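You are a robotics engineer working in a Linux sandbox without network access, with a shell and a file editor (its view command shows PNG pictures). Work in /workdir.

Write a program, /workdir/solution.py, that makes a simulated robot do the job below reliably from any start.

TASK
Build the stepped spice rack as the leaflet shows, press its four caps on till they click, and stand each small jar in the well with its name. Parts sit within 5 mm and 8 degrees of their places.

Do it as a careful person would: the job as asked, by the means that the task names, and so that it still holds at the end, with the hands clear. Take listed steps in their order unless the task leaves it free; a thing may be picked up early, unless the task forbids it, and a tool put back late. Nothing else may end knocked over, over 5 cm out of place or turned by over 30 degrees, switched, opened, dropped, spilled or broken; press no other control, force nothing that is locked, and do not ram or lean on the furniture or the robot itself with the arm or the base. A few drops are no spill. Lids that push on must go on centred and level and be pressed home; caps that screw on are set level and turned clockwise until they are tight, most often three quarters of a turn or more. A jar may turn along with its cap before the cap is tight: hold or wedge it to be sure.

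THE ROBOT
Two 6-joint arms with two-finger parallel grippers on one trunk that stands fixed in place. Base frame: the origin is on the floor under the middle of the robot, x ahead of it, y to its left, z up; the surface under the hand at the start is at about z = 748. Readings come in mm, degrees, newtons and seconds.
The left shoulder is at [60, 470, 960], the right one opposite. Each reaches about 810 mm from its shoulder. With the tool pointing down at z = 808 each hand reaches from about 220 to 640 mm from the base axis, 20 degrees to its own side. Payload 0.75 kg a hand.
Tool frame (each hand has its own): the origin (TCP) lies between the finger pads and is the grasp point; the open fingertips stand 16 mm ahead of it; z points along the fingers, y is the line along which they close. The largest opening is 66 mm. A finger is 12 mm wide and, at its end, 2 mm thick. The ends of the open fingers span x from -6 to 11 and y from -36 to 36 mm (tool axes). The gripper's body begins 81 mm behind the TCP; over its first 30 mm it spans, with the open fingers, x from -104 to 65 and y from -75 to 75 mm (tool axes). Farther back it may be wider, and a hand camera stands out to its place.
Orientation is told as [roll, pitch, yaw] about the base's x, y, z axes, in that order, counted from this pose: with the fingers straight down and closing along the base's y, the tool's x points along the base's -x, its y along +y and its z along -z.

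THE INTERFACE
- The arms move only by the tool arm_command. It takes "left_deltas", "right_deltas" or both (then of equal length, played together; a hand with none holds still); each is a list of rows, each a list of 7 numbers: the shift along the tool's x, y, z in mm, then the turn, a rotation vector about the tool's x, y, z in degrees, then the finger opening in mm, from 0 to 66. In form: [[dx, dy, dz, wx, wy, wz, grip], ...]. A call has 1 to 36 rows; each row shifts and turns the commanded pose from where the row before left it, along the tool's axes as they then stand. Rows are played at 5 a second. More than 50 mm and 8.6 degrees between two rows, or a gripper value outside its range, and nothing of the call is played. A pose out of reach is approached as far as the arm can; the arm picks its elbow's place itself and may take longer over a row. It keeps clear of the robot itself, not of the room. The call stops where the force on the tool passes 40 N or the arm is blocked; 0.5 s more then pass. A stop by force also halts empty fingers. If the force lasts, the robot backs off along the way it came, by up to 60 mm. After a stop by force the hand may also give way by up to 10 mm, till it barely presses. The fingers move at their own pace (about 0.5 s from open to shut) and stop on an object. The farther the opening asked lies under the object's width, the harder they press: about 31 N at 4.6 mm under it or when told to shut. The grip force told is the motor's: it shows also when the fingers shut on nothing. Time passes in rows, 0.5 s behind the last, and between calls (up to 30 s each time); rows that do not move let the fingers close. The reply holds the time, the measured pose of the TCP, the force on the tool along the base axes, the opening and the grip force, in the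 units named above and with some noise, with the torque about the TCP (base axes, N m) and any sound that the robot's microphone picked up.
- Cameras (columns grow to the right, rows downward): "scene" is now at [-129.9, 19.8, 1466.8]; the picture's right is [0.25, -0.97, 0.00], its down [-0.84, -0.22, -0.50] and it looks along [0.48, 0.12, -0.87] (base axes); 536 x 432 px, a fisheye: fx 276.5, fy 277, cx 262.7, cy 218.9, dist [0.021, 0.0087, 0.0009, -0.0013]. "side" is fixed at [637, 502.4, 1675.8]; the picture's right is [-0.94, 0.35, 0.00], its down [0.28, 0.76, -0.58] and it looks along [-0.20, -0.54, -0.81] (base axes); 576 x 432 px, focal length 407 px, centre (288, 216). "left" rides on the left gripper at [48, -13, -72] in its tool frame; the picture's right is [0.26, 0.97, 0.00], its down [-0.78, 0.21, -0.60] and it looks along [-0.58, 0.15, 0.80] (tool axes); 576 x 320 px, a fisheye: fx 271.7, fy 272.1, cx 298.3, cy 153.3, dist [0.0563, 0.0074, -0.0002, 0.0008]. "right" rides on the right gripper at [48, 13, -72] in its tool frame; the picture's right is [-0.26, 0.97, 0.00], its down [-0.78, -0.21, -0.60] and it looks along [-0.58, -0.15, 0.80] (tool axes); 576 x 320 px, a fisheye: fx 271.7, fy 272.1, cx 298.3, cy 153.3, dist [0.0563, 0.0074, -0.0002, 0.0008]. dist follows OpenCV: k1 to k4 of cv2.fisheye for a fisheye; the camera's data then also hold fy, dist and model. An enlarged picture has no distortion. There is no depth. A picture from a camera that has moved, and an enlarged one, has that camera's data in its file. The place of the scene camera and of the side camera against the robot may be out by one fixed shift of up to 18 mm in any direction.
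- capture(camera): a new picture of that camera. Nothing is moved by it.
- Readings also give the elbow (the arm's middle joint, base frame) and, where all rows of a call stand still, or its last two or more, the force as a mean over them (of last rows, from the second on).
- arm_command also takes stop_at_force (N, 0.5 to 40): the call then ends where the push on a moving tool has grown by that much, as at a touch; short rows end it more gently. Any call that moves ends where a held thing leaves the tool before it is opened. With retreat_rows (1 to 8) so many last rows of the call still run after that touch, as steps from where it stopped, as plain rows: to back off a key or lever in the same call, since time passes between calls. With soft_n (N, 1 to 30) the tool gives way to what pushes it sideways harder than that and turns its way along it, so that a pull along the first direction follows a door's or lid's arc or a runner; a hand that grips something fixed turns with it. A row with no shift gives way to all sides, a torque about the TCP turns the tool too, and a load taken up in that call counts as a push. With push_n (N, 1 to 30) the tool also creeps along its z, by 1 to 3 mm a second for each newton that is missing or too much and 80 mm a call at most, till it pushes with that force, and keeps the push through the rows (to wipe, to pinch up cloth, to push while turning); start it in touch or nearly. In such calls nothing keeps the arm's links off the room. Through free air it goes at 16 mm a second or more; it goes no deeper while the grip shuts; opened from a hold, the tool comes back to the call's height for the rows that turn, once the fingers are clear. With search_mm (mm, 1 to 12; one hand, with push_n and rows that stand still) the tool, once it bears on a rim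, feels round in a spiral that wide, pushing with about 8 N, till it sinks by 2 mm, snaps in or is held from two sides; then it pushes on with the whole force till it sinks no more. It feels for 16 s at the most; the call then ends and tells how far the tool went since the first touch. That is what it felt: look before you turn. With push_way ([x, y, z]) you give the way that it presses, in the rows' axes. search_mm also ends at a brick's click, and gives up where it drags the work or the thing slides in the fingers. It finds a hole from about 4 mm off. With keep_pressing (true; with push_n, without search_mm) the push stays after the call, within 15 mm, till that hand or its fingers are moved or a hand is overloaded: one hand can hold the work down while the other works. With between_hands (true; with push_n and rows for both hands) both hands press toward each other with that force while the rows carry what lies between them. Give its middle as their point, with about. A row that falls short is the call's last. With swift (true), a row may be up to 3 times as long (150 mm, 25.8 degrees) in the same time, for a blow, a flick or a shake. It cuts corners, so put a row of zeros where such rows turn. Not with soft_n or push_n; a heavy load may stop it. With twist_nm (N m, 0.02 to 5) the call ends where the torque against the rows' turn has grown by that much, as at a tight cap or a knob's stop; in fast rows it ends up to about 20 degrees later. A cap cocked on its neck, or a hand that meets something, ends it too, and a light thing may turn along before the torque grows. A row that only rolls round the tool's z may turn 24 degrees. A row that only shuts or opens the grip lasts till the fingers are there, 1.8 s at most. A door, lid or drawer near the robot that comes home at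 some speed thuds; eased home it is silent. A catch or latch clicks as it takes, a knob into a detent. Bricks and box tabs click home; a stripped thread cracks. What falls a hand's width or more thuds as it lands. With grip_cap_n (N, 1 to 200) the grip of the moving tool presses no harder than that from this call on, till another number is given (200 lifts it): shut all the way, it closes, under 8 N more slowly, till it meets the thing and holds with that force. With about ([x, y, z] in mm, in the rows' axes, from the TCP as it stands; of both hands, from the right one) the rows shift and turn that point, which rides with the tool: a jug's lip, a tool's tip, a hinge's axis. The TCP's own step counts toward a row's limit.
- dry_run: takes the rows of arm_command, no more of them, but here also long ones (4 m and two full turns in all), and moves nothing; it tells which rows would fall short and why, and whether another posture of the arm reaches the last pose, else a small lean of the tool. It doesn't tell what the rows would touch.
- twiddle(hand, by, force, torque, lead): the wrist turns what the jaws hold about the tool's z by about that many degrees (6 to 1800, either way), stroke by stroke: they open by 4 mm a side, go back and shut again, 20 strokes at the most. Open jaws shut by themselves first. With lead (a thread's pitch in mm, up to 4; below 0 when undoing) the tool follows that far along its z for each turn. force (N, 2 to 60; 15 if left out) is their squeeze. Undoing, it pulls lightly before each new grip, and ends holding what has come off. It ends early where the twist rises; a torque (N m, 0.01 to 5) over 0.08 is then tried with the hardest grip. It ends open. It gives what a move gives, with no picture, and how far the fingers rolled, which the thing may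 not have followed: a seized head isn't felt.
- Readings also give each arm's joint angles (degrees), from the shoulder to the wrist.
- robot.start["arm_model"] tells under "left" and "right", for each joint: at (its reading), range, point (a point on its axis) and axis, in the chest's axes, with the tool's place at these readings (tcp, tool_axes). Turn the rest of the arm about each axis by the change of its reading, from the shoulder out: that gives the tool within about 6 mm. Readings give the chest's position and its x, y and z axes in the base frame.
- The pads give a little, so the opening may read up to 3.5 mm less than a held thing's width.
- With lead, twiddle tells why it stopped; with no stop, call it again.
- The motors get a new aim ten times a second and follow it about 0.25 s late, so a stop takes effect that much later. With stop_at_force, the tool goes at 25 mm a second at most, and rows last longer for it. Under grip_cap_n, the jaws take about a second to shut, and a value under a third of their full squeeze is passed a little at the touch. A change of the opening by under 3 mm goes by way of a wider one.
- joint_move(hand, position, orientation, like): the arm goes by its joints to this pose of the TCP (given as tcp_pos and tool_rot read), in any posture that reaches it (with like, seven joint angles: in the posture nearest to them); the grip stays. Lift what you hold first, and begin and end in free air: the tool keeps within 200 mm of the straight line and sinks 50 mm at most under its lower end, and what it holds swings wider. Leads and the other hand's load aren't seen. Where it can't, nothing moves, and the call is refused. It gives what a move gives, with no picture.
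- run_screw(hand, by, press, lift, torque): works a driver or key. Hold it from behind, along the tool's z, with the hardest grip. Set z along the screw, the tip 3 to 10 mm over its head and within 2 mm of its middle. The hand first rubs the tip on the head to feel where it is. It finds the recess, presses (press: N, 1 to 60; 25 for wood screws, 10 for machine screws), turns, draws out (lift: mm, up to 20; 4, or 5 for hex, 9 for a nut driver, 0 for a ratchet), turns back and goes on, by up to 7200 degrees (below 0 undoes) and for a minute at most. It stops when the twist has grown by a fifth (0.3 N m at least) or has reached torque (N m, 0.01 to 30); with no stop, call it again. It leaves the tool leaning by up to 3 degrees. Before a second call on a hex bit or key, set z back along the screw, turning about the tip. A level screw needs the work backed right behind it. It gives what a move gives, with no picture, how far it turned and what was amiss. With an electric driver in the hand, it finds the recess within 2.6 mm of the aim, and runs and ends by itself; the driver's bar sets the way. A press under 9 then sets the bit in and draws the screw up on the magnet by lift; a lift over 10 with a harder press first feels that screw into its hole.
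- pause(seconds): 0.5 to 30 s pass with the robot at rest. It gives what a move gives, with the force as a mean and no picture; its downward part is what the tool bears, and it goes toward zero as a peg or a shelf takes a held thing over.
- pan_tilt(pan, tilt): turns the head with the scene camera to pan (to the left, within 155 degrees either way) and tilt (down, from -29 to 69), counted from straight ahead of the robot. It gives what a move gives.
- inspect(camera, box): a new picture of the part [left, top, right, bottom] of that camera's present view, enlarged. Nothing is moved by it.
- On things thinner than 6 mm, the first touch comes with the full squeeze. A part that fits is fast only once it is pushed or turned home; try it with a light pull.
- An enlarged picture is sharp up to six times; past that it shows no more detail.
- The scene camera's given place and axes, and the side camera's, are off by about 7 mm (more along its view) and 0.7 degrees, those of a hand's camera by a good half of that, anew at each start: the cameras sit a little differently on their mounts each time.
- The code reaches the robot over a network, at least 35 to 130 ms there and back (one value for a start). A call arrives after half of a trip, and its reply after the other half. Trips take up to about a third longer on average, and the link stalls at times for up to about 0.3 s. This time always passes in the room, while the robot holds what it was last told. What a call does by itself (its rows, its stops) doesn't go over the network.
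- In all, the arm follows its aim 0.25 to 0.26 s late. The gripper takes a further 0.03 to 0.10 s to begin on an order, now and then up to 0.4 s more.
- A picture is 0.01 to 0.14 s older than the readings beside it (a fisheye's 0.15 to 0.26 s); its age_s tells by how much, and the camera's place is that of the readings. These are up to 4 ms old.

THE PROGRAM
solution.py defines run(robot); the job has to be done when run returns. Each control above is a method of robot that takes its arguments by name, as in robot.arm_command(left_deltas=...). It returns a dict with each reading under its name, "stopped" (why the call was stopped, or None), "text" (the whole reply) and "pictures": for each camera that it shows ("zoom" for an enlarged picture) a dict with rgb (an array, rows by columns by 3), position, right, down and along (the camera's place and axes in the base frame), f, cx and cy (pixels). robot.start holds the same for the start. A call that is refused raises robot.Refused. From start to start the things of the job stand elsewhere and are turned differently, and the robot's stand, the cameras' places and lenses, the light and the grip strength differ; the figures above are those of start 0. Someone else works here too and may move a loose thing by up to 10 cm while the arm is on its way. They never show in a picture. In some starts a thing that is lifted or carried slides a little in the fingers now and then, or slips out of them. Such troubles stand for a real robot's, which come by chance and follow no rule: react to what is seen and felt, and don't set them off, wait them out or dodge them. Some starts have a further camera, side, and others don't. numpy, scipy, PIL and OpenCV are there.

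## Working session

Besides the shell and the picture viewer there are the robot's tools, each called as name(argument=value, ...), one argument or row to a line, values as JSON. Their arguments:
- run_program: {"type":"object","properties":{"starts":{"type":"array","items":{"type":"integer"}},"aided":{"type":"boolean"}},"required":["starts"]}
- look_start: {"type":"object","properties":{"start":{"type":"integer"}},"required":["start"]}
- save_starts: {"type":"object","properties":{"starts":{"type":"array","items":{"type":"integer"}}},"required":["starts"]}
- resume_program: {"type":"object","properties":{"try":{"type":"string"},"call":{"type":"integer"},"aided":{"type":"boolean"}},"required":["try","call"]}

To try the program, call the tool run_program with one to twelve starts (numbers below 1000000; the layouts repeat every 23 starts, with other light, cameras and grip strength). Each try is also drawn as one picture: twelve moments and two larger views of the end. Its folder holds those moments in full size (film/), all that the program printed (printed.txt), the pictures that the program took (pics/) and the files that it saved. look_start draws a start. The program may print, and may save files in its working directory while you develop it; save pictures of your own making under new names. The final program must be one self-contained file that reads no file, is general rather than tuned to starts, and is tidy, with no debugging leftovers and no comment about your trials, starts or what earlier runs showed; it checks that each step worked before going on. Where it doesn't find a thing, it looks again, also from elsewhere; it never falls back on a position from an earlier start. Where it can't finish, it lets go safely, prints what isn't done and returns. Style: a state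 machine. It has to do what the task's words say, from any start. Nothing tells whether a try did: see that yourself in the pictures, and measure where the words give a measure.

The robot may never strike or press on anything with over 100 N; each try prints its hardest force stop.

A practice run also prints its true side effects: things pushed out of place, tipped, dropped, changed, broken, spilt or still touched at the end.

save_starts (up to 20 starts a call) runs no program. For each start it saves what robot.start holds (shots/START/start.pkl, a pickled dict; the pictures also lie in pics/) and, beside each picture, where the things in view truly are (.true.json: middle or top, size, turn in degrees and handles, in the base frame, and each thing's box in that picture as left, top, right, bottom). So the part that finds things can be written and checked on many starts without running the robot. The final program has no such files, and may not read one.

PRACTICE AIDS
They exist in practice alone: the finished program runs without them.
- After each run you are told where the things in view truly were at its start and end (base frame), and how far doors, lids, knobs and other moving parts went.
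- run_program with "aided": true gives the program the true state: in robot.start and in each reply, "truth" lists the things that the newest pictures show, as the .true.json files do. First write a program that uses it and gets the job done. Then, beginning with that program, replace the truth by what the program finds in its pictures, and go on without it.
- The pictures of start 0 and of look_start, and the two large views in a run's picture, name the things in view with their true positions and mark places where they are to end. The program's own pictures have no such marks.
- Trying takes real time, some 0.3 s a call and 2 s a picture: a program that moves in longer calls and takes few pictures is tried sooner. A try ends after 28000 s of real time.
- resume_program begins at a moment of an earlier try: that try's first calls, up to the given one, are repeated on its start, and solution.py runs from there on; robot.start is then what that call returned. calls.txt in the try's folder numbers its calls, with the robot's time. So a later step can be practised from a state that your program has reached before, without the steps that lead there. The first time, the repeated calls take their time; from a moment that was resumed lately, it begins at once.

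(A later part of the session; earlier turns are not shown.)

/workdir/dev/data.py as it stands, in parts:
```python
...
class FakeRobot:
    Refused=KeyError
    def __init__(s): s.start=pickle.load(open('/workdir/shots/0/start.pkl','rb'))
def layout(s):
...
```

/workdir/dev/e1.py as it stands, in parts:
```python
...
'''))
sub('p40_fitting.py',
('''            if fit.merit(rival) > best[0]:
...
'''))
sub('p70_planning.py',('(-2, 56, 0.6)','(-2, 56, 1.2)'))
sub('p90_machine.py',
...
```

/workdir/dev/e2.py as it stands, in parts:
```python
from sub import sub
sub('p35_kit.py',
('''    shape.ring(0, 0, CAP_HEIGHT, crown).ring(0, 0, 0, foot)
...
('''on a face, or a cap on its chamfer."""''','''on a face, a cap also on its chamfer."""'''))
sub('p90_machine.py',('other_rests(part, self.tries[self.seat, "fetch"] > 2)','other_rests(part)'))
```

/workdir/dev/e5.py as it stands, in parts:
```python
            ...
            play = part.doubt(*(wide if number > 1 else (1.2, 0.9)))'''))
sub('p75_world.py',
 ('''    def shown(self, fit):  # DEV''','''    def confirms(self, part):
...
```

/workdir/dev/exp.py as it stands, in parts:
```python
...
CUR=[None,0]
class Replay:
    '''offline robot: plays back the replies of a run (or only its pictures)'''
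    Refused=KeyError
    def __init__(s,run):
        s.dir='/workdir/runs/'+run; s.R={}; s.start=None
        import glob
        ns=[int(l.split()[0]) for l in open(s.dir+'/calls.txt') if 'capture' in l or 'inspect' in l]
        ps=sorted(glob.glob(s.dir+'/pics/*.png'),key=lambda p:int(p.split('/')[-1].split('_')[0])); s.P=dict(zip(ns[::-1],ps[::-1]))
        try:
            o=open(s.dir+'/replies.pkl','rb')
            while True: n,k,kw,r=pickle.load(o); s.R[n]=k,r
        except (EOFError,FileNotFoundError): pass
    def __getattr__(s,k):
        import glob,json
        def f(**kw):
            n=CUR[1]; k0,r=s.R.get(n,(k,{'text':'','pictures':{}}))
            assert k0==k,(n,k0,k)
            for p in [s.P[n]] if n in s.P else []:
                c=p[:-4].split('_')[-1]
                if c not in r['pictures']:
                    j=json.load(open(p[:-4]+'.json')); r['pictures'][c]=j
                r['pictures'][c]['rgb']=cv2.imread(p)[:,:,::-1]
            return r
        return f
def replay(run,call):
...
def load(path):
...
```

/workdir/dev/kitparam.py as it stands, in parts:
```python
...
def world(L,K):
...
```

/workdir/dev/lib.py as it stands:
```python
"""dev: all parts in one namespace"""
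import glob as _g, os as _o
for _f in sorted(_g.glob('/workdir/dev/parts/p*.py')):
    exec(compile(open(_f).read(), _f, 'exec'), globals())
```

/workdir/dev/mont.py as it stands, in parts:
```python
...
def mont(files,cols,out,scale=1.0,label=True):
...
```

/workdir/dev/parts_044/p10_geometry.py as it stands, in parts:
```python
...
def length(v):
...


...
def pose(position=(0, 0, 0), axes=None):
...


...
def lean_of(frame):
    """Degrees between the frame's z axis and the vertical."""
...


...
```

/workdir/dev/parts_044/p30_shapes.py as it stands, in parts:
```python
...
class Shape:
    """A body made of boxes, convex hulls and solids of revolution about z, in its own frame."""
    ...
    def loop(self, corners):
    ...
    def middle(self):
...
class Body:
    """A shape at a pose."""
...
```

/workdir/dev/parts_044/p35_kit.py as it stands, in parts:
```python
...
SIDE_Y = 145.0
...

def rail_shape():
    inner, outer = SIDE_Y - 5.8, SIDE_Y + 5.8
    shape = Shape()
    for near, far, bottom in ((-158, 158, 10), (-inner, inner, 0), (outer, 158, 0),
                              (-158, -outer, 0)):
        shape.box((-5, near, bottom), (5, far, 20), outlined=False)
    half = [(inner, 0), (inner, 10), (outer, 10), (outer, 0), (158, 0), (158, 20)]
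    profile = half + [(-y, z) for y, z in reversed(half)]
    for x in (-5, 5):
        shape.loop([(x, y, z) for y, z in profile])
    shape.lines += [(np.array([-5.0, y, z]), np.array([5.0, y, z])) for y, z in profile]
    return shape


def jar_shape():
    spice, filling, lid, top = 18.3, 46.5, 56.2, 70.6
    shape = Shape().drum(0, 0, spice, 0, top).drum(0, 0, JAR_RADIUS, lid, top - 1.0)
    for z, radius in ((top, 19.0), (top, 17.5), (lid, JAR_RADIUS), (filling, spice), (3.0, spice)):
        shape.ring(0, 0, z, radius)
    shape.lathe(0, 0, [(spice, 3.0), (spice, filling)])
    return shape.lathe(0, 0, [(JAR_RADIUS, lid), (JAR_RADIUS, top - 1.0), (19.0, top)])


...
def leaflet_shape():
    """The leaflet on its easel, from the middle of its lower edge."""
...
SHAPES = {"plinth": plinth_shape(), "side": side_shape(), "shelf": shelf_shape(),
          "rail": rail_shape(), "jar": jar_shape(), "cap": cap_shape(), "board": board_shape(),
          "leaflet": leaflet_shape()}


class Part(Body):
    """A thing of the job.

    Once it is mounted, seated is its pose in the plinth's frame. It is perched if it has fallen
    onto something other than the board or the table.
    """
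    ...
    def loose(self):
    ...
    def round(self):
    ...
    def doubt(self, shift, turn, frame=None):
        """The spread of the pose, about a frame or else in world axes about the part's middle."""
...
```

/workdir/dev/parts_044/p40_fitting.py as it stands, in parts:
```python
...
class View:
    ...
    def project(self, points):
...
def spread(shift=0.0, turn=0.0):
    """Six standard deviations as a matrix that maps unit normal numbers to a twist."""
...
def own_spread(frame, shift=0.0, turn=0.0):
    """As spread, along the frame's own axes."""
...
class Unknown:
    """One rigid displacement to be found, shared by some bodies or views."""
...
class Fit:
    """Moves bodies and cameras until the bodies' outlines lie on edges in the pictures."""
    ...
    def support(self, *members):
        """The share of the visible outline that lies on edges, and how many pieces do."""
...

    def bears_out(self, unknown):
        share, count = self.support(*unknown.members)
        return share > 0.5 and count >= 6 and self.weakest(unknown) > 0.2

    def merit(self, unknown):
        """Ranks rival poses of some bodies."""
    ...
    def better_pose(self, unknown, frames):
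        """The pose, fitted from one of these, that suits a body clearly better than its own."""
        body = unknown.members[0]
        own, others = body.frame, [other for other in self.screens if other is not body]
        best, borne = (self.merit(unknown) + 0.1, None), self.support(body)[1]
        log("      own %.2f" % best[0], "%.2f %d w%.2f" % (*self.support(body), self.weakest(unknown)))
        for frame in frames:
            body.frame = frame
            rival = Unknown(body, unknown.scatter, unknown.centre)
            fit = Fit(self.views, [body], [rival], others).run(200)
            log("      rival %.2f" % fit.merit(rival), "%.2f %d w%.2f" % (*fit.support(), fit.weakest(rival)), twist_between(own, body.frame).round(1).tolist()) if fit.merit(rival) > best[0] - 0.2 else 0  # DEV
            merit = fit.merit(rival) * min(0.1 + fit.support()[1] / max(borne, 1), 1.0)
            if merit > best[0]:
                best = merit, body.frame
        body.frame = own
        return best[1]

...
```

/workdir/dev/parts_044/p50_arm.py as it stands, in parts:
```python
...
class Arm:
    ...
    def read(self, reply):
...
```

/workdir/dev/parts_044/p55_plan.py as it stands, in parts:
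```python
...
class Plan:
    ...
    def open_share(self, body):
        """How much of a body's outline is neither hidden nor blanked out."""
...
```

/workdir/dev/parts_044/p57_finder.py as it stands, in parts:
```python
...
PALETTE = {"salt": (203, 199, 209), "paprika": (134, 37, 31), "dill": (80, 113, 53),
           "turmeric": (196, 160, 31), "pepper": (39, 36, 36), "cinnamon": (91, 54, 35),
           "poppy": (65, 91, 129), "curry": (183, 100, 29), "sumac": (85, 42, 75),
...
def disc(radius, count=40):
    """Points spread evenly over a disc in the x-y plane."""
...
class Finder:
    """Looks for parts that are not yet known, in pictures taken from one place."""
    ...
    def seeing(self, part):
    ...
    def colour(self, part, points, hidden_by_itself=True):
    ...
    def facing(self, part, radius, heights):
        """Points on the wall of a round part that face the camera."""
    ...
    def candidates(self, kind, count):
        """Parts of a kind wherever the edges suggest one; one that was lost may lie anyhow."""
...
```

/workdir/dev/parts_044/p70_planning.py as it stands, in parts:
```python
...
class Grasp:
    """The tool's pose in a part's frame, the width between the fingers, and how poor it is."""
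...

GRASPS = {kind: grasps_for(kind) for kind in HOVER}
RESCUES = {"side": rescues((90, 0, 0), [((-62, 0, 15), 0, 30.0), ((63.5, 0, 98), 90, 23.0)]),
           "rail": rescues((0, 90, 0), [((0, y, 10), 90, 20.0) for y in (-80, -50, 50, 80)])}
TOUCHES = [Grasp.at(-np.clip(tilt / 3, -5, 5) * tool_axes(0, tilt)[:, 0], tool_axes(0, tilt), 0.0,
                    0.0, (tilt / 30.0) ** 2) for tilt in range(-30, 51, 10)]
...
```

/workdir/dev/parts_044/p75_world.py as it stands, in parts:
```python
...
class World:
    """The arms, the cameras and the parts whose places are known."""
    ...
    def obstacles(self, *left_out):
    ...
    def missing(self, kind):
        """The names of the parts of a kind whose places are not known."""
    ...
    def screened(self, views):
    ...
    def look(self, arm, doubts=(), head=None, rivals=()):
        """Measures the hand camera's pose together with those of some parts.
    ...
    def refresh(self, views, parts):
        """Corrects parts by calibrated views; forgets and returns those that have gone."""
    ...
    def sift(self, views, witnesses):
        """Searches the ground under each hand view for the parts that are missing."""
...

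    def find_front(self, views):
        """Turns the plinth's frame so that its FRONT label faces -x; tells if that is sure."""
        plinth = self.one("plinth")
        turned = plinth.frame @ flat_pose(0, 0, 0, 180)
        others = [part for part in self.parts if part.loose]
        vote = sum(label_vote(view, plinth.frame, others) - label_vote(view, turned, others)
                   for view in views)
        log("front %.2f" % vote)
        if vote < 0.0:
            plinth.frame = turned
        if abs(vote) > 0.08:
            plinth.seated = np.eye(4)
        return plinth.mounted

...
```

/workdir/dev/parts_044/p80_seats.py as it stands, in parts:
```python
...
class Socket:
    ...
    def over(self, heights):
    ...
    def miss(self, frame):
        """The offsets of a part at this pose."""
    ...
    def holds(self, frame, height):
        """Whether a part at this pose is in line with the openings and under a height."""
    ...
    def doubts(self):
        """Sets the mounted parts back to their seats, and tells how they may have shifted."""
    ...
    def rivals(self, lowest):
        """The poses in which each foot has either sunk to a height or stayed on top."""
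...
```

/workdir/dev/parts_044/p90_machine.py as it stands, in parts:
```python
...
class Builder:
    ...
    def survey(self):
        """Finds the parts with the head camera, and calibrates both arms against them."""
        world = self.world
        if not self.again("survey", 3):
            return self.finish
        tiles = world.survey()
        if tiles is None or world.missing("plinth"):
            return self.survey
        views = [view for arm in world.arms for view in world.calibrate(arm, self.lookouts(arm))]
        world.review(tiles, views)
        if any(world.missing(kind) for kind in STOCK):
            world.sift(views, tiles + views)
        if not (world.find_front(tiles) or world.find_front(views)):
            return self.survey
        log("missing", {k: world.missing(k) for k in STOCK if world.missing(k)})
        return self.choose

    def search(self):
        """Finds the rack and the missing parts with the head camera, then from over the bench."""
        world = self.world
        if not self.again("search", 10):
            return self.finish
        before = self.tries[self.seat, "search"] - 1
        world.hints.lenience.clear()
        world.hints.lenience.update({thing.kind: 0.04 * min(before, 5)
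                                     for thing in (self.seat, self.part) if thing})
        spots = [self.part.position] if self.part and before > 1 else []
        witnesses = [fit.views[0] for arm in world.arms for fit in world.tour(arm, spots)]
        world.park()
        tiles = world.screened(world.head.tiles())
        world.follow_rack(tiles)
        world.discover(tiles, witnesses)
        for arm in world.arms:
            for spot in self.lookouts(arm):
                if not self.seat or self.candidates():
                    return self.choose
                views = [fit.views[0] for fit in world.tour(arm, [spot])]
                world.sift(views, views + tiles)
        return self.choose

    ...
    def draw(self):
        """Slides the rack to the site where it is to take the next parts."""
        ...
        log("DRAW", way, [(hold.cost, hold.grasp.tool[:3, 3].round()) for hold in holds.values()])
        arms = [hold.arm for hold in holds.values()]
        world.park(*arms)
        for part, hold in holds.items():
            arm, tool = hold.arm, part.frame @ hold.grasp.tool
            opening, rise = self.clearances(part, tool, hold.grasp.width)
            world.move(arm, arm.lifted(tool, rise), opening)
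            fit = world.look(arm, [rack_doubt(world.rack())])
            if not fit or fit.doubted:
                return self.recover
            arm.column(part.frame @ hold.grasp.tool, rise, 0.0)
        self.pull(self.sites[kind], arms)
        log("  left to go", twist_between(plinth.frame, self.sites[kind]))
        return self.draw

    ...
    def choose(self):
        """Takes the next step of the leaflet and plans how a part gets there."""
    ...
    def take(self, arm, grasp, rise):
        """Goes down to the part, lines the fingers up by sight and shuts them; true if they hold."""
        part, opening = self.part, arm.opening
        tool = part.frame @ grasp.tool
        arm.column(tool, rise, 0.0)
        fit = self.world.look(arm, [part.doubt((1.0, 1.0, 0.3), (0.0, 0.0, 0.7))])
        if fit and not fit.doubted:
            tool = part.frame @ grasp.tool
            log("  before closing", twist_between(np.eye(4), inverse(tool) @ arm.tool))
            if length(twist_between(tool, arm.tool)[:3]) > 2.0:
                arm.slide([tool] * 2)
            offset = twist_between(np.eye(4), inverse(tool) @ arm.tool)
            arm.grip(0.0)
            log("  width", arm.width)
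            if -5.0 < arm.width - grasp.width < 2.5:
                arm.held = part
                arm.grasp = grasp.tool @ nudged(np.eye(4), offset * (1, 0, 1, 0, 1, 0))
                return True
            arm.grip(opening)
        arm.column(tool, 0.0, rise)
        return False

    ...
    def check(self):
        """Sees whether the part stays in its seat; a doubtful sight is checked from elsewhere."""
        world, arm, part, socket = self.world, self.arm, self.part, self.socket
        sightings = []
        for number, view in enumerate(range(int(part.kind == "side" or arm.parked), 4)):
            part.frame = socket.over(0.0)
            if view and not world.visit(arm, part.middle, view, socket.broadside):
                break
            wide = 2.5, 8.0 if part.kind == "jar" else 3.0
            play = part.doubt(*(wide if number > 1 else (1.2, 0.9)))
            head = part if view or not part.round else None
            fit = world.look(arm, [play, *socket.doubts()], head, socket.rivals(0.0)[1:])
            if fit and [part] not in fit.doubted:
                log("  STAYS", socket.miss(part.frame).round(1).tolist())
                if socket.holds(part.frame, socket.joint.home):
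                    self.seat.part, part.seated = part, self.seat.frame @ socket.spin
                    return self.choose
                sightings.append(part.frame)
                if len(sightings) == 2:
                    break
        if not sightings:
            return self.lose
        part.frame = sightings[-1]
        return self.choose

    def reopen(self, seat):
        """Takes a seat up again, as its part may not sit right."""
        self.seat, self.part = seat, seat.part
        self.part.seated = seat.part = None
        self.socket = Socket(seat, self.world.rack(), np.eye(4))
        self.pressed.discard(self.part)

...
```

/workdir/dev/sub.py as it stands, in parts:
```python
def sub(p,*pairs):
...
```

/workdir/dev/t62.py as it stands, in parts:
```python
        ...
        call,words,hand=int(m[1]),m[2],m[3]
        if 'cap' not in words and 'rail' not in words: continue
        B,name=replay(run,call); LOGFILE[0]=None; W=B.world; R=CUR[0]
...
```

View /workdir/v/a1.png

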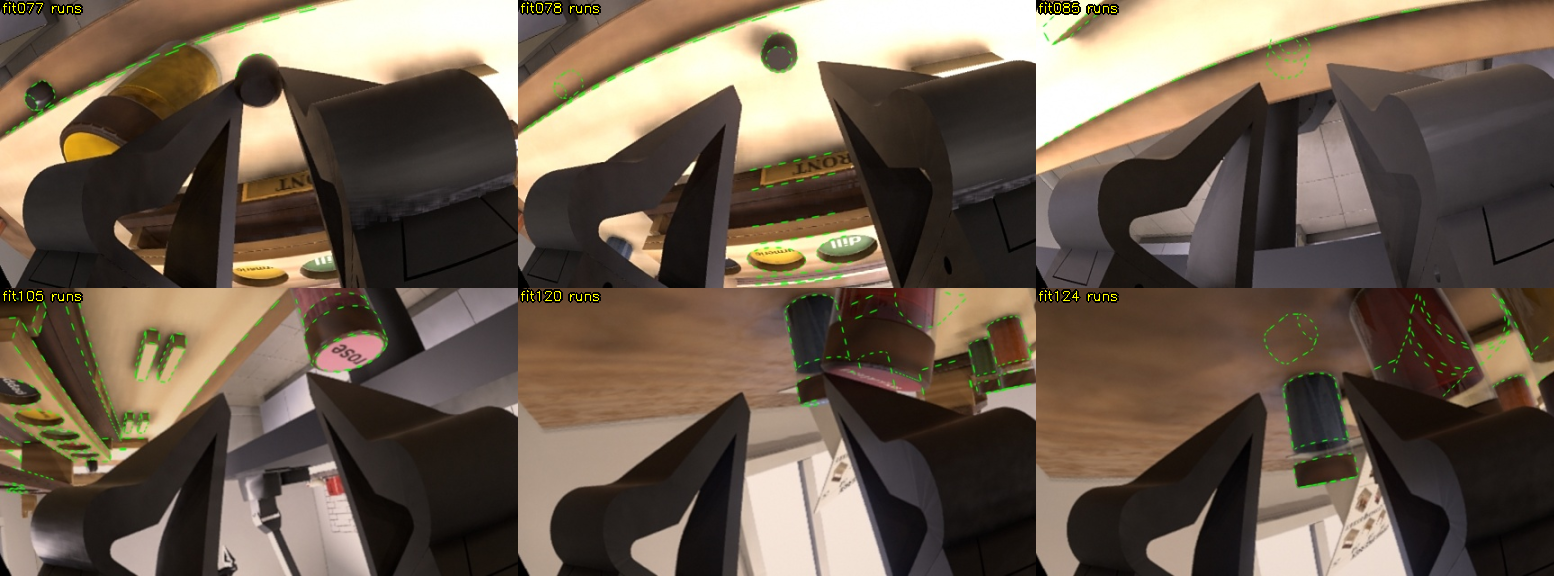

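```bash
cd /workdir; grep -a "^missing\|near turmeric\|calibrated" runs/044_start124/log.txt; grep -a "^missing" runs/04*/log.txt runs/03[38]*/log.txt | grep -v "{}"; cd dev; cat > t67.py <<'EOF'
from exp import *
import glob
for run in ('044_start124','044_start134'):
  for c in sorted(int(p.split('_')[-1][:-4]) for p in glob.glob('/workdir/runs/%s/ckpt*'%run)):
    if c>371: break
    B,n=replay(run,c)
    print(c,[(p.name,p.middle.round().tolist(),round(lean_of(p.frame)),np.round(p.why,2).tolist()) for p in B.world.loose() if (p.kind=='cap' if '134' in run else p.name=='turmeric')])
EOF
python t67.py | awk '{k=$0; sub(/^[0-9]+ /,"",k); if(k!=p) print; p=k}' | cut -c1-260
```

```text
calibrated left 0.91
calibrated right 0.73
missing {'jar': ['turmeric']}
runs/040_start116/log.txt:missing {'cap': ['cap']}
runs/040_start121/log.txt:missing {'jar': ['curry']}
runs/044_start123/log.txt:missing {'jar': ['salt']}
runs/044_start124/log.txt:missing {'jar': ['turmeric']}
runs/044_start126/log.txt:missing {'jar': ['turmeric']}
runs/044_start127/log.txt:missing {'jar': ['curry']}
runs/044_start129/log.txt:missing {'jar': ['salt']}
runs/033_start103/log.txt:missing {'jar': ['turmeric']}
runs/038_start104/log.txt:missing {'jar': ['salt']}
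runs/038_start114/log.txt:missing {'jar': ['curry']}
runs/038_start116/log.txt:missing {'cap': ['cap']}
runs/038_start130/log.txt:missing {'jar': ['salt']}
48 []
50 [('cap', [485.0, -136.0, 769.0], 0, [0.91, 0.07]), ('cap', [357.0, -425.0, 757.0], 0, [0.9, 0.0]), ('cap', [413.0, -143.0, 769.0], 0, [0.83, 0.0]), ('cap', [350.0, -339.0, 756.0], 0, [0.81, 0.0])]
195 [('cap', [389.0, -19.0, 768.0], 0, [0.91, 0.07]), ('cap', [357.0, -425.0, 757.0], 0, [0.9, 0.0]), ('cap', [413.0, -143.0, 769.0], 0, [0.83, 0.0]), ('cap', [350.0, -339.0, 756.0], 0, [0.81, 0.0])]
210 [('cap', [357.0, -425.0, 757.0], 0, [0.9, 0.0]), ('cap', [413.0, -143.0, 769.0], 0, [0.83, 0.0]), ('cap', [350.0, -339.0, 756.0], 0, [0.81, 0.0])]
234 [('cap', [413.0, -143.0, 769.0], 0, [0.83, 0.0]), ('cap', [350.0, -339.0, 756.0], 0, [0.81, 0.0])]
246 [('cap', [350.0, -339.0, 756.0], 0, [0.81, 0.0])]
257 [('cap', [350.0, -339.0, 756.0], 0, [0.81, 0.0]), ('cap', [413.0, -143.0, 768.0], 0, [0.8, 0.0])]
259 [('cap', [350.0, -339.0, 756.0], 0, [0.81, 0.0])]
270 [('cap', [350.0, -339.0, 756.0], 0, [0.81, 0.0]), ('cap', [413.0, -143.0, 768.0], 0, [0.8, 0.0])]
272 [('cap', [350.0, -339.0, 756.0], 0, [0.81, 0.0])]
286 [('cap', [350.0, -339.0, 756.0], 0, [0.81, 0.0]), ('cap', [413.0, -142.0, 769.0], 0, [0.75, 0.0])]
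288 [('cap', [350.0, -339.0, 756.0], 0, [0.81, 0.0])]
302 [('cap', [350.0, -339.0, 756.0], 0, [0.81, 0.0]), ('cap', [634.0, -470.0, 756.0], 0, [0.59, 3.45])]
305 [('cap', [350.0, -339.0, 756.0], 0, [0.81, 0.0])]
319 [('cap', [350.0, -339.0, 756.0], 0, [0.81, 0.0]), ('cap', [413.0, -143.0, 768.0], 0, [0.8, 0.0])]
321 [('cap', [350.0, -339.0, 756.0], 0, [0.81, 0.0])]
335 [('cap', [350.0, -339.0, 756.0], 0, [0.81, 0.0]), ('cap', [444.0, -2.0, 768.0], 0, [0.63, 6.0])]
347 [('cap', [387.0, -45.0, 768.0], 0, [0.81, 0.0]), ('cap', [444.0, -2.0, 768.0], 0, [0.63, 6.0])]
362 [('cap', [441.0, -1.0, 768.0], 0, [0.63, 6.0])]
370 []
```

```bash
cd /workdir; cd dev; diff -rq parts parts_044; cat > t68.py <<'EOF'
"""replays the survey of a run and keeps its pictures"""
from exp import *
import sys
Refused=KeyError
World.shown=lambda s,f:None
run=sys.argv[1]
os.chdir('/workdir/v'); R=Replay(run); World.PICTURE_DELAY=0
start=pickle.load(open('/workdir/shots/0/start.pkl','rb'))
import glob
c=min(int(p.split('_')[-1][:-4]) for p in glob.glob('/workdir/runs/%s/ckpt*'%run))
B,_=replay(run,c); LOGFILE[0]=None; W=B.world; R=CUR[0]
ns=sorted(k for k in R.R if k<=c)
for a in W.arms: a.q=a.parking
CUR[1]=min(k for k in ns if R.R[k][0]=='inspect')-1
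tiles=W.screened(W.head.tiles()); views=[]
for k in ns:
    if R.R[k][0]=='capture' and k>CUR[1]:
        hand=[h for h in R.R[k][1]['pictures']][0]; arm=[a for a in W.arms if a.hand==hand][0]
        last=max(j for j in ns if j<k and hand+'_width' in R.R[j][1]); arm.reply=R.R[last][1]
        CUR[1]=k-1; fit=W.look(arm)
        if fit: views.append(fit.views[0])
pickle.dump((W,tiles,views),open('/workdir/v/survey_%s.pkl'%run[-3:],'wb'))
print(run,len(views))
EOF
printf "%s\n" 044_start123 044_start124 044_start126 044_start127 044_start129 038_start104 038_start114 038_start130 040_start121 038_start116 | xargs -P2 -n1 python t68.py
cat > t69.py <<'EOF'
from exp import *
from mont import mont
import sys
Refused=KeyError
T={'123':(470,-444,783),'124':(327,-60,795),'126':(696,-167,783),'127':(686,-306,795),'129':(727,-296,783),'121':(437,-384,783)}
ims=[]
for s,p in T.items():
    W,tiles,views=pickle.load(open('/workdir/v/survey_%s.pkl'%s,'rb'))
    names=W.missing('jar'); F=Finder(tiles,W.parts,Hints({},[]))
    R=sorted([(F.merit(q,names),q) for q in F.candidates('jar',30)],key=lambda e:-e[0])
    near=[e for e in R if length((e[1].middle-p)[:2])<35][:2]
    print(s,names)
    for m,q in near:
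        w=np.round(getattr(q,'why',0),2); G=Finder(tiles,W.parts,Hints({},[]),views); m2=G.merit(q,names)
        print('   tiles %.2f'%m,w,'all %.2f'%m2,np.round(getattr(q,'why',0),2),q.middle.round(),round(lean_of(q.frame)),'open %.2f'%F.plan.open_share(q),'col',G.colour(q,G.facing(q,19.0,range(8,45,8))),G.colour(q,disc(15.0)+(0,0,70)), [round(Fit([v],[q],[Unknown(q,spread(0.01))],W.parts).run(0).support()[0],2) for v in G.seeing(q)])
    q=near[0][1] if near else Part('jar',pose(np.array(p)-35*UP))
    v=min(tiles,key=lambda v:np.abs(v.project(q.middle)-268).max())
    im=draw(v,[q]); u,w=np.clip(v.project(q.middle).astype(int),100,436)
    ims.append(cv2.resize(im[w-100:w+100,u-100:u+100],None,fx=1.3,fy=1.3))
mont(ims,6,'/workdir/v/a1.png')
EOF
python t69.py
```

```text
044_start123 16
044_start124 16
044_start127 12
044_start126 14
044_start129 13
038_start104 12
038_start114 16
038_start130 15
040_start121 15
038_start116 15
123 ['salt']
   tiles 0.55 [0.55 0.53] all 0.53 [0.53 0.51] [ 463. -430.  783.] 0 open 1.00 col [73. 65. 60.] [186. 182. 183.] [0.42, 0.56, 0.51, 0.59, 0.0, 0.0, 0.0, 0.51, 0.0, 0.0]
   tiles 0.46 [0.59 4.04] all 0.33 [0.46 4.17] [ 478. -441.  767.] 90 open 1.00 col [60. 50. 43.] [90. 67. 48.] [0.74, 0.62, 0.58, 0.6, 0.0, 0.11, 0.19, 0.28, 0.0]
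124 ['turmeric']
   tiles 0.48 [0.69 5.66] all 0.52 [0.73 5.66] [331. -47. 796.] 0 open 1.00 col [73. 57. 19.] [254. 235.  90.] [0.75, 0.0, 0.82, 0.69, 0.73, 0.85, 0.72, 0.0, 0.0, 0.0]
   tiles 0.00 0 all 0.00 0 [348. -52. 779.] 90 open 0.94 col [96. 81. 41.] [217.  174.5 134. ] [0.42, 0.0, 0.14, 0.33, 0.0, 0.38, 0.33, 0.32, 0.0, 0.0, 0.0]
126 ['turmeric']
   tiles 0.69 [0.69 0.03] all 0.22 [0.64 9.79] [ 708. -161.  783.] 0 open 0.77 col [106.  92.  74.] [189. 154.  31.] [0.71, 0.73, 0.0, 0.0, 0.0, 0.67, 0.0, 0.0, 0.48]
   tiles 0.11 [0.39 7.14] all 0.00 [0.39 7.14] [ 725. -165.  767.] 90 open 0.72 col [152. 131.  51.] None [0.43, 0.46, 0.0, 0.0, 0.0, 0.23, 0.0, 0.18, 0.21]
127 ['curry']
   tiles 0.74 [0.74 0.16] all 0.84 [0.84 0.56] [ 687. -327.  795.] 0 open 0.89 col [115.  59.  26.] [176.  92.  26.] [0.82, 0.0, 0.0, 0.9, 0.84]
   tiles 0.52 [0.54 1.77] all 0.37 [0.39 1.8 ] [ 700. -332.  780.] 90 open 0.97 col [55. 37. 20.] None [0.51, 0.0, 0.0, 0.21, 0.45]
129 ['salt']
   tiles 0.54 [0.54 0.48] all 0.51 [0.51 0.48] [ 721. -288.  783.] 0 open 1.00 col [70. 67. 61.] [155. 157. 158.] [0.57, 0.0, 0.0, 0.0, 0.0]
   tiles 0.24 [0.59 8.42] all 0.14 [0.49 8.42] [ 744. -295.  768.] 90 open 1.00 col [48. 35. 28.] None [0.62, 0.0, 0.0, 0.0, 0.17]
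121 ['curry']
   tiles 0.76 [0.76 0.44] all 0.70 [0.7  0.38] [ 441. -376.  783.] 0 open 1.00 col [65. 32. 13.] [157.   82.   20.5] [0.74, 0.76, 0.7, 0.73, 0.7, 0.0, 0.64, 0.29, 0.0]
   tiles 0.61 [0.61 0.91] all 0.45 [0.45 1.05] [ 453. -384.  769.] 90 open 1.00 col [62. 38. 20.] [71. 53. 38.] [0.63, 0.71, 0.63, 0.61, 0.33, 0.09, 0.26, 0.6, 0.0]
```

View /workdir/v/a1.png

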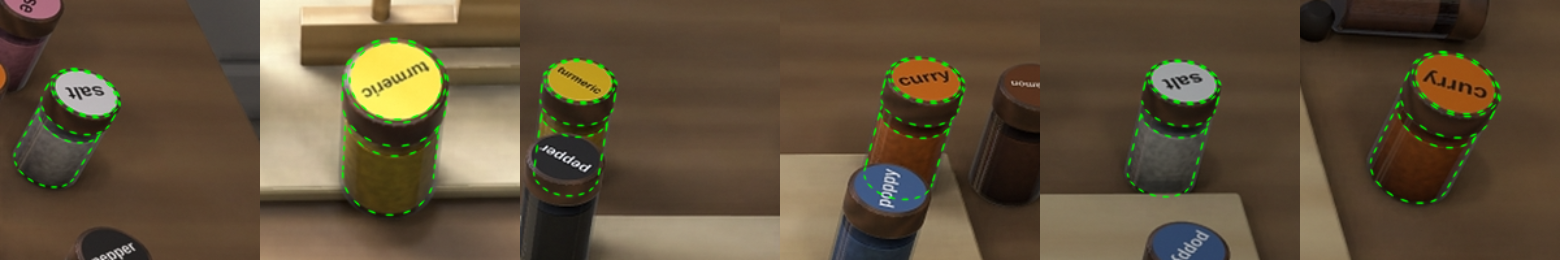

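```bash
cd /workdir/dev; cat > e3.py <<'EOF'
from sub import sub
sub('p75_world.py',
('''    def find_front(self, views):''','''    def count_jars(self, views, witnesses):
        """Takes poorer likenesses for missing jars, as a jar that is overlooked gets knocked over."""
        for lenience, heard in itertools.product((0.0, 0.06, 0.12), (witnesses, [])):
            if names := self.missing("jar"):
                finder = Finder(views, self.parts, self.hints, heard)
                self.parts += finder.choose(finder.candidates("jar", 30), names, -lenience)

    def find_notches(self, rail, views):
        """Turns the rail's frame over if its notches show on the other edge."""
        def evidence(frame):
            notches = Body(NOTCHES, frame)
            unknown = Unknown(notches, own_spread(frame, (0.3, 1.0, 0.3)))
            return Fit(views, [notches], [unknown], self.obstacles(rail)).run(0).evidence()

        log("  notches %.1f %.1f" % (evidence(rail.frame), evidence(rail.frame @ upended("rail"))))
        if evidence(rail.frame @ upended("rail")) > evidence(rail.frame) + 3.0:
            rail.frame = rail.frame @ upended("rail")

    def find_front(self, views):'''))
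sub('p35_kit.py',
(('def rail_shape():','def jar_shape'),'''def rail_shape(notches_only=False):
    inner, outer = SIDE_Y - 5.8, SIDE_Y + 5.8
    shape = Shape()
    for near, far, bottom in ((-158, 158, 10), (-inner, inner, 0), (outer, 158, 0),
                              (-158, -outer, 0)):
        shape.box((-5, near, bottom), (5, far, 20), outlined=False)
    half = [(inner, 0), (inner, 10), (outer, 10), (outer, 0), (158, 0), (158, 20)]
    profile = half + [(-y, z) for y, z in reversed(half)]
    for x in (-5, 5):
        shape.loop([(x, y, z) for y, z in profile])
    shape.lines += [(np.array([-5.0, y, z]), np.array([5.0, y, z])) for y, z in profile]
    if notches_only:
        shape.lines = [(start, end) for start, end in shape.lines
                       if abs(abs(start[1] + end[1]) / 2 - SIDE_Y) < 6.0]
    return shape


'''),
('''          "leaflet": leaflet_shape()}
''','''          "leaflet": leaflet_shape()}
NOTCHES = rail_shape(notches_only=True)


def upended(kind):
    """The half turn about its length that lays a part upside down."""
    return pose(2.0 * SHAPES[kind].middle, FINGERS_DOWN)
'''))
sub('p40_fitting.py',
('''    def bears_out(self''','''    def hides(self, body):
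        """Whether too little of a body is in view to tell anything about it."""
        return (self.owner == self.bodies.index(body)).sum() < 10

    def bears_out(self'''),
('''            if merit > best[0]:
''','''            if merit > best[0] and fit.support()[1] >= 6:
'''))
sub('p70_planning.py',
('''GRASPS = {kind''','''def undersides(kind):
    """Ways to take a part that lies upside down, so far aslant that the wrist can turn it over."""
    return [Grasp(upended(kind) @ grasp.tool, grasp.width, -6.0 * grasp.tool[2, 2])
            for grasp in GRASPS[kind] if grasp.tool[2, 2] > -0.8]


GRASPS = {kind'''),
('''for y in (-80, -50, 50, 80)])}''','''for y in (-80, -50, 50, 80)])
           + undersides("rail")}'''))
sub('p90_machine.py',
('''            world.sift(views, tiles + views)
''','''            world.sift(views, tiles + views)
            world.count_jars(tiles, views)
'''),
('''                if not self.seat or self.candidates():
                    return self.choose
''','''                if not self.seat or self.candidates():
                    world.count_jars(tiles, witnesses)
                    return self.choose
'''),
('''        if not fit or fit.doubted:
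            return self.lose
        if world.refresh(''','''        if not fit or (fit.doubted and not fit.hides(part)):
            return self.lose
        if part.kind == "rail":
            world.find_notches(part, fit.views)
        if world.refresh('''),
('''        if fit and not fit.doubted:
            tool = part.frame @ grasp.tool
''','''        if fit and (not fit.doubted or fit.hides(part)):
            tool = part.frame @ grasp.tool
'''),
(('''            wide = 2.5, 8.0 if''','''    def reopen'''),
'''            wide = 2.5, 8.0 if part.kind == "jar" else 3.0
            play = part.doubt(*(wide if number > part.round else (1.2, 0.9)))
            head = part if view or not part.round else None
            fit = world.look(arm, [play, *socket.doubts()], head, socket.rivals(0.0)[1:])
            if fit and [part] not in fit.doubted:
                log("  STAYS", socket.miss(part.frame).round(1).tolist())
                home, merit = socket.holds(part.frame, socket.joint.home), fit.merit(fit.unknowns[0])
                sure = home and (part.round or merit > 1.0)
                sightings.append((merit + sure, home, part.frame))
                if sure or sum(not home for _, home, _ in sightings) == 2:
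                    break
        if not sightings:
            return self.lose
        _, home, part.frame = max(sightings, key=lambda sighting: sighting[0])
        if home:
            self.seat.part, part.seated = part, self.seat.frame @ socket.spin
        return self.choose

'''))
EOF
python e3.py
cat > t70.py <<'EOF'
from exp import *
Refused=KeyError
import time
for s in '123 124 126 127 129 121 104 114 130'.split():
    W,tiles,views=pickle.load(open('/workdir/v/survey_%s.pkl'%s,'rb')); Part.perched=False; W.hints=Hints({},[])
    old=list(W.parts); t=time.time(); W.count_jars(tiles,views)
    print(s,'%.0fs'%(time.time()-t),[(q.name,q.middle.round().tolist(),round(q.merit,2)) for q in W.parts if q not in old])
EOF
python - <<'EOF'
s=open('t62.py').read()
s=s.replace("if 'cap' not in words and 'rail' not in words","if 'rail' not in words")
s=s[:s.index("        print(run")]+"        print(run[-3:],call,end=' '); LOGFILE[0]=sys.stdout; W.find_notches(part,fit.views) if fit else print()\n"
open('t71.py','w').write(s)
EOF
python t70.py > ../v/o1.txt 2>&1 & python t71.py $(cd ../runs; ls -d 044_* 038_*) > ../v/o2.txt 2>&1; wait; cat ../v/o1.txt; cat ../v/o2.txt | sed 's/  notches//' | tr '\n' '|'
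```

```text
123 4s [('salt', [463.0, -429.0, 783.0], 0.56)]
124 11s [('turmeric', [331.0, -47.0, 796.0], np.float64(0.51))]
126 6s [('turmeric', [708.0, -161.0, 783.0], 0.69)]
127 3s [('curry', [687.0, -327.0, 795.0], 0.84)]
129 9s [('salt', [721.0, -288.0, 783.0], 0.54)]
121 4s [('curry', [441.0, -376.0, 783.0], 0.7)]
104 9s [('salt', [362.0, -376.0, 783.0], 0.53)]
114 6s [('curry', [680.0, -421.0, 783.0], 0.73)]
130 10s [('salt', [657.0, -305.0, 784.0], 0.51)]
104 415  3.0 -3.7|113 363  -1.5 -1.9|114 300  -1.5 -3.5|115 281  2.9 -4.2|115 297  3.0 -2.6|117 332  -1.5 -2.7|118 286  -1.5 -1.5|119 251  2.0 -4.0|120 280  -1.5 -4.2|121 288  2.0 -4.4|130 349  -1.5 -4.7|123 294  -1.5 -0.5|125 310  3.0 0.9|125 325  1.9 -1.3|125 349  -0.0 2.5|125 547  -1.5 2.1|126 260  -1.5 -3.5|127 423  3.0 -2.2|128 250  -1.5 -2.5|129 453  -2.0 -1.6|131 375  -1.5 -3.1|132 292  -1.5 -2.5|135 277  -1.5 -2.6|135 315  -2.5 1.2|
```

```bash
cd /workdir; wc -l dev/parts/*.py; cat dev/t71.py
```

```text
   102 dev/parts/p10_geometry.py
    94 dev/parts/p20_kinematics.py
   159 dev/parts/p30_shapes.py
   194 dev/parts/p35_kit.py
   296 dev/parts/p40_fitting.py
    43 dev/parts/p45_gripper.py
   325 dev/parts/p50_arm.py
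    99 dev/parts/p55_plan.py
   343 dev/parts/p57_finder.py
   324 dev/parts/p70_planning.py
   417 dev/parts/p75_world.py
   165 dev/parts/p80_seats.py
   717 dev/parts/p90_machine.py
  3278 total
"""fetch looks of caps and rails in old runs: does a rival rest win?"""
from exp import *
import re,sys,glob
World.shown=lambda s,f:None
for run in sys.argv[1:]:
    L=open('/workdir/runs/%s/log.txt'%run,errors='ignore').read()
    for m in re.finditer(r'\[choose call (\d+)[^\n]*\n(?:[^\[][^\n]*\n)*?STEP ([^\n]*?) cost [^\n]*?\[\(\'(\w+)\'[^\n]*\n\[fetch',L):
        call,words,hand=int(m[1]),m[2],m[3]
        if 'rail' not in words: continue
        B,name=replay(run,call); LOGFILE[0]=None; W=B.world; R=CUR[0]
        arm=[a for a in W.arms if a.hand==hand][0]
        n=min(k for k in R.R if k>call and R.R[k][0]=='capture'); CUR[1]=n-1
        last=max(k for k in R.R if k<n and hand+'_width' in R.R[k][1]); arm.reply=R.R[last][1]
        tcp=np.array(arm.reply[hand+'_tcp_pos']); W.partner(arm).q=W.partner(arm).parking
        part=min((p for p in W.loose() if p.kind in words),key=lambda p:length((p.middle-tcp)[:2]))
        was=part.frame
        fit=W.look(arm,[part.resting_doubt()],None if part.round else part,part.lookalikes()+other_rests(part))
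        print(run[-3:],call,end=' '); LOGFILE[0]=sys.stdout; W.find_notches(part,fit.views) if fit else print()
```

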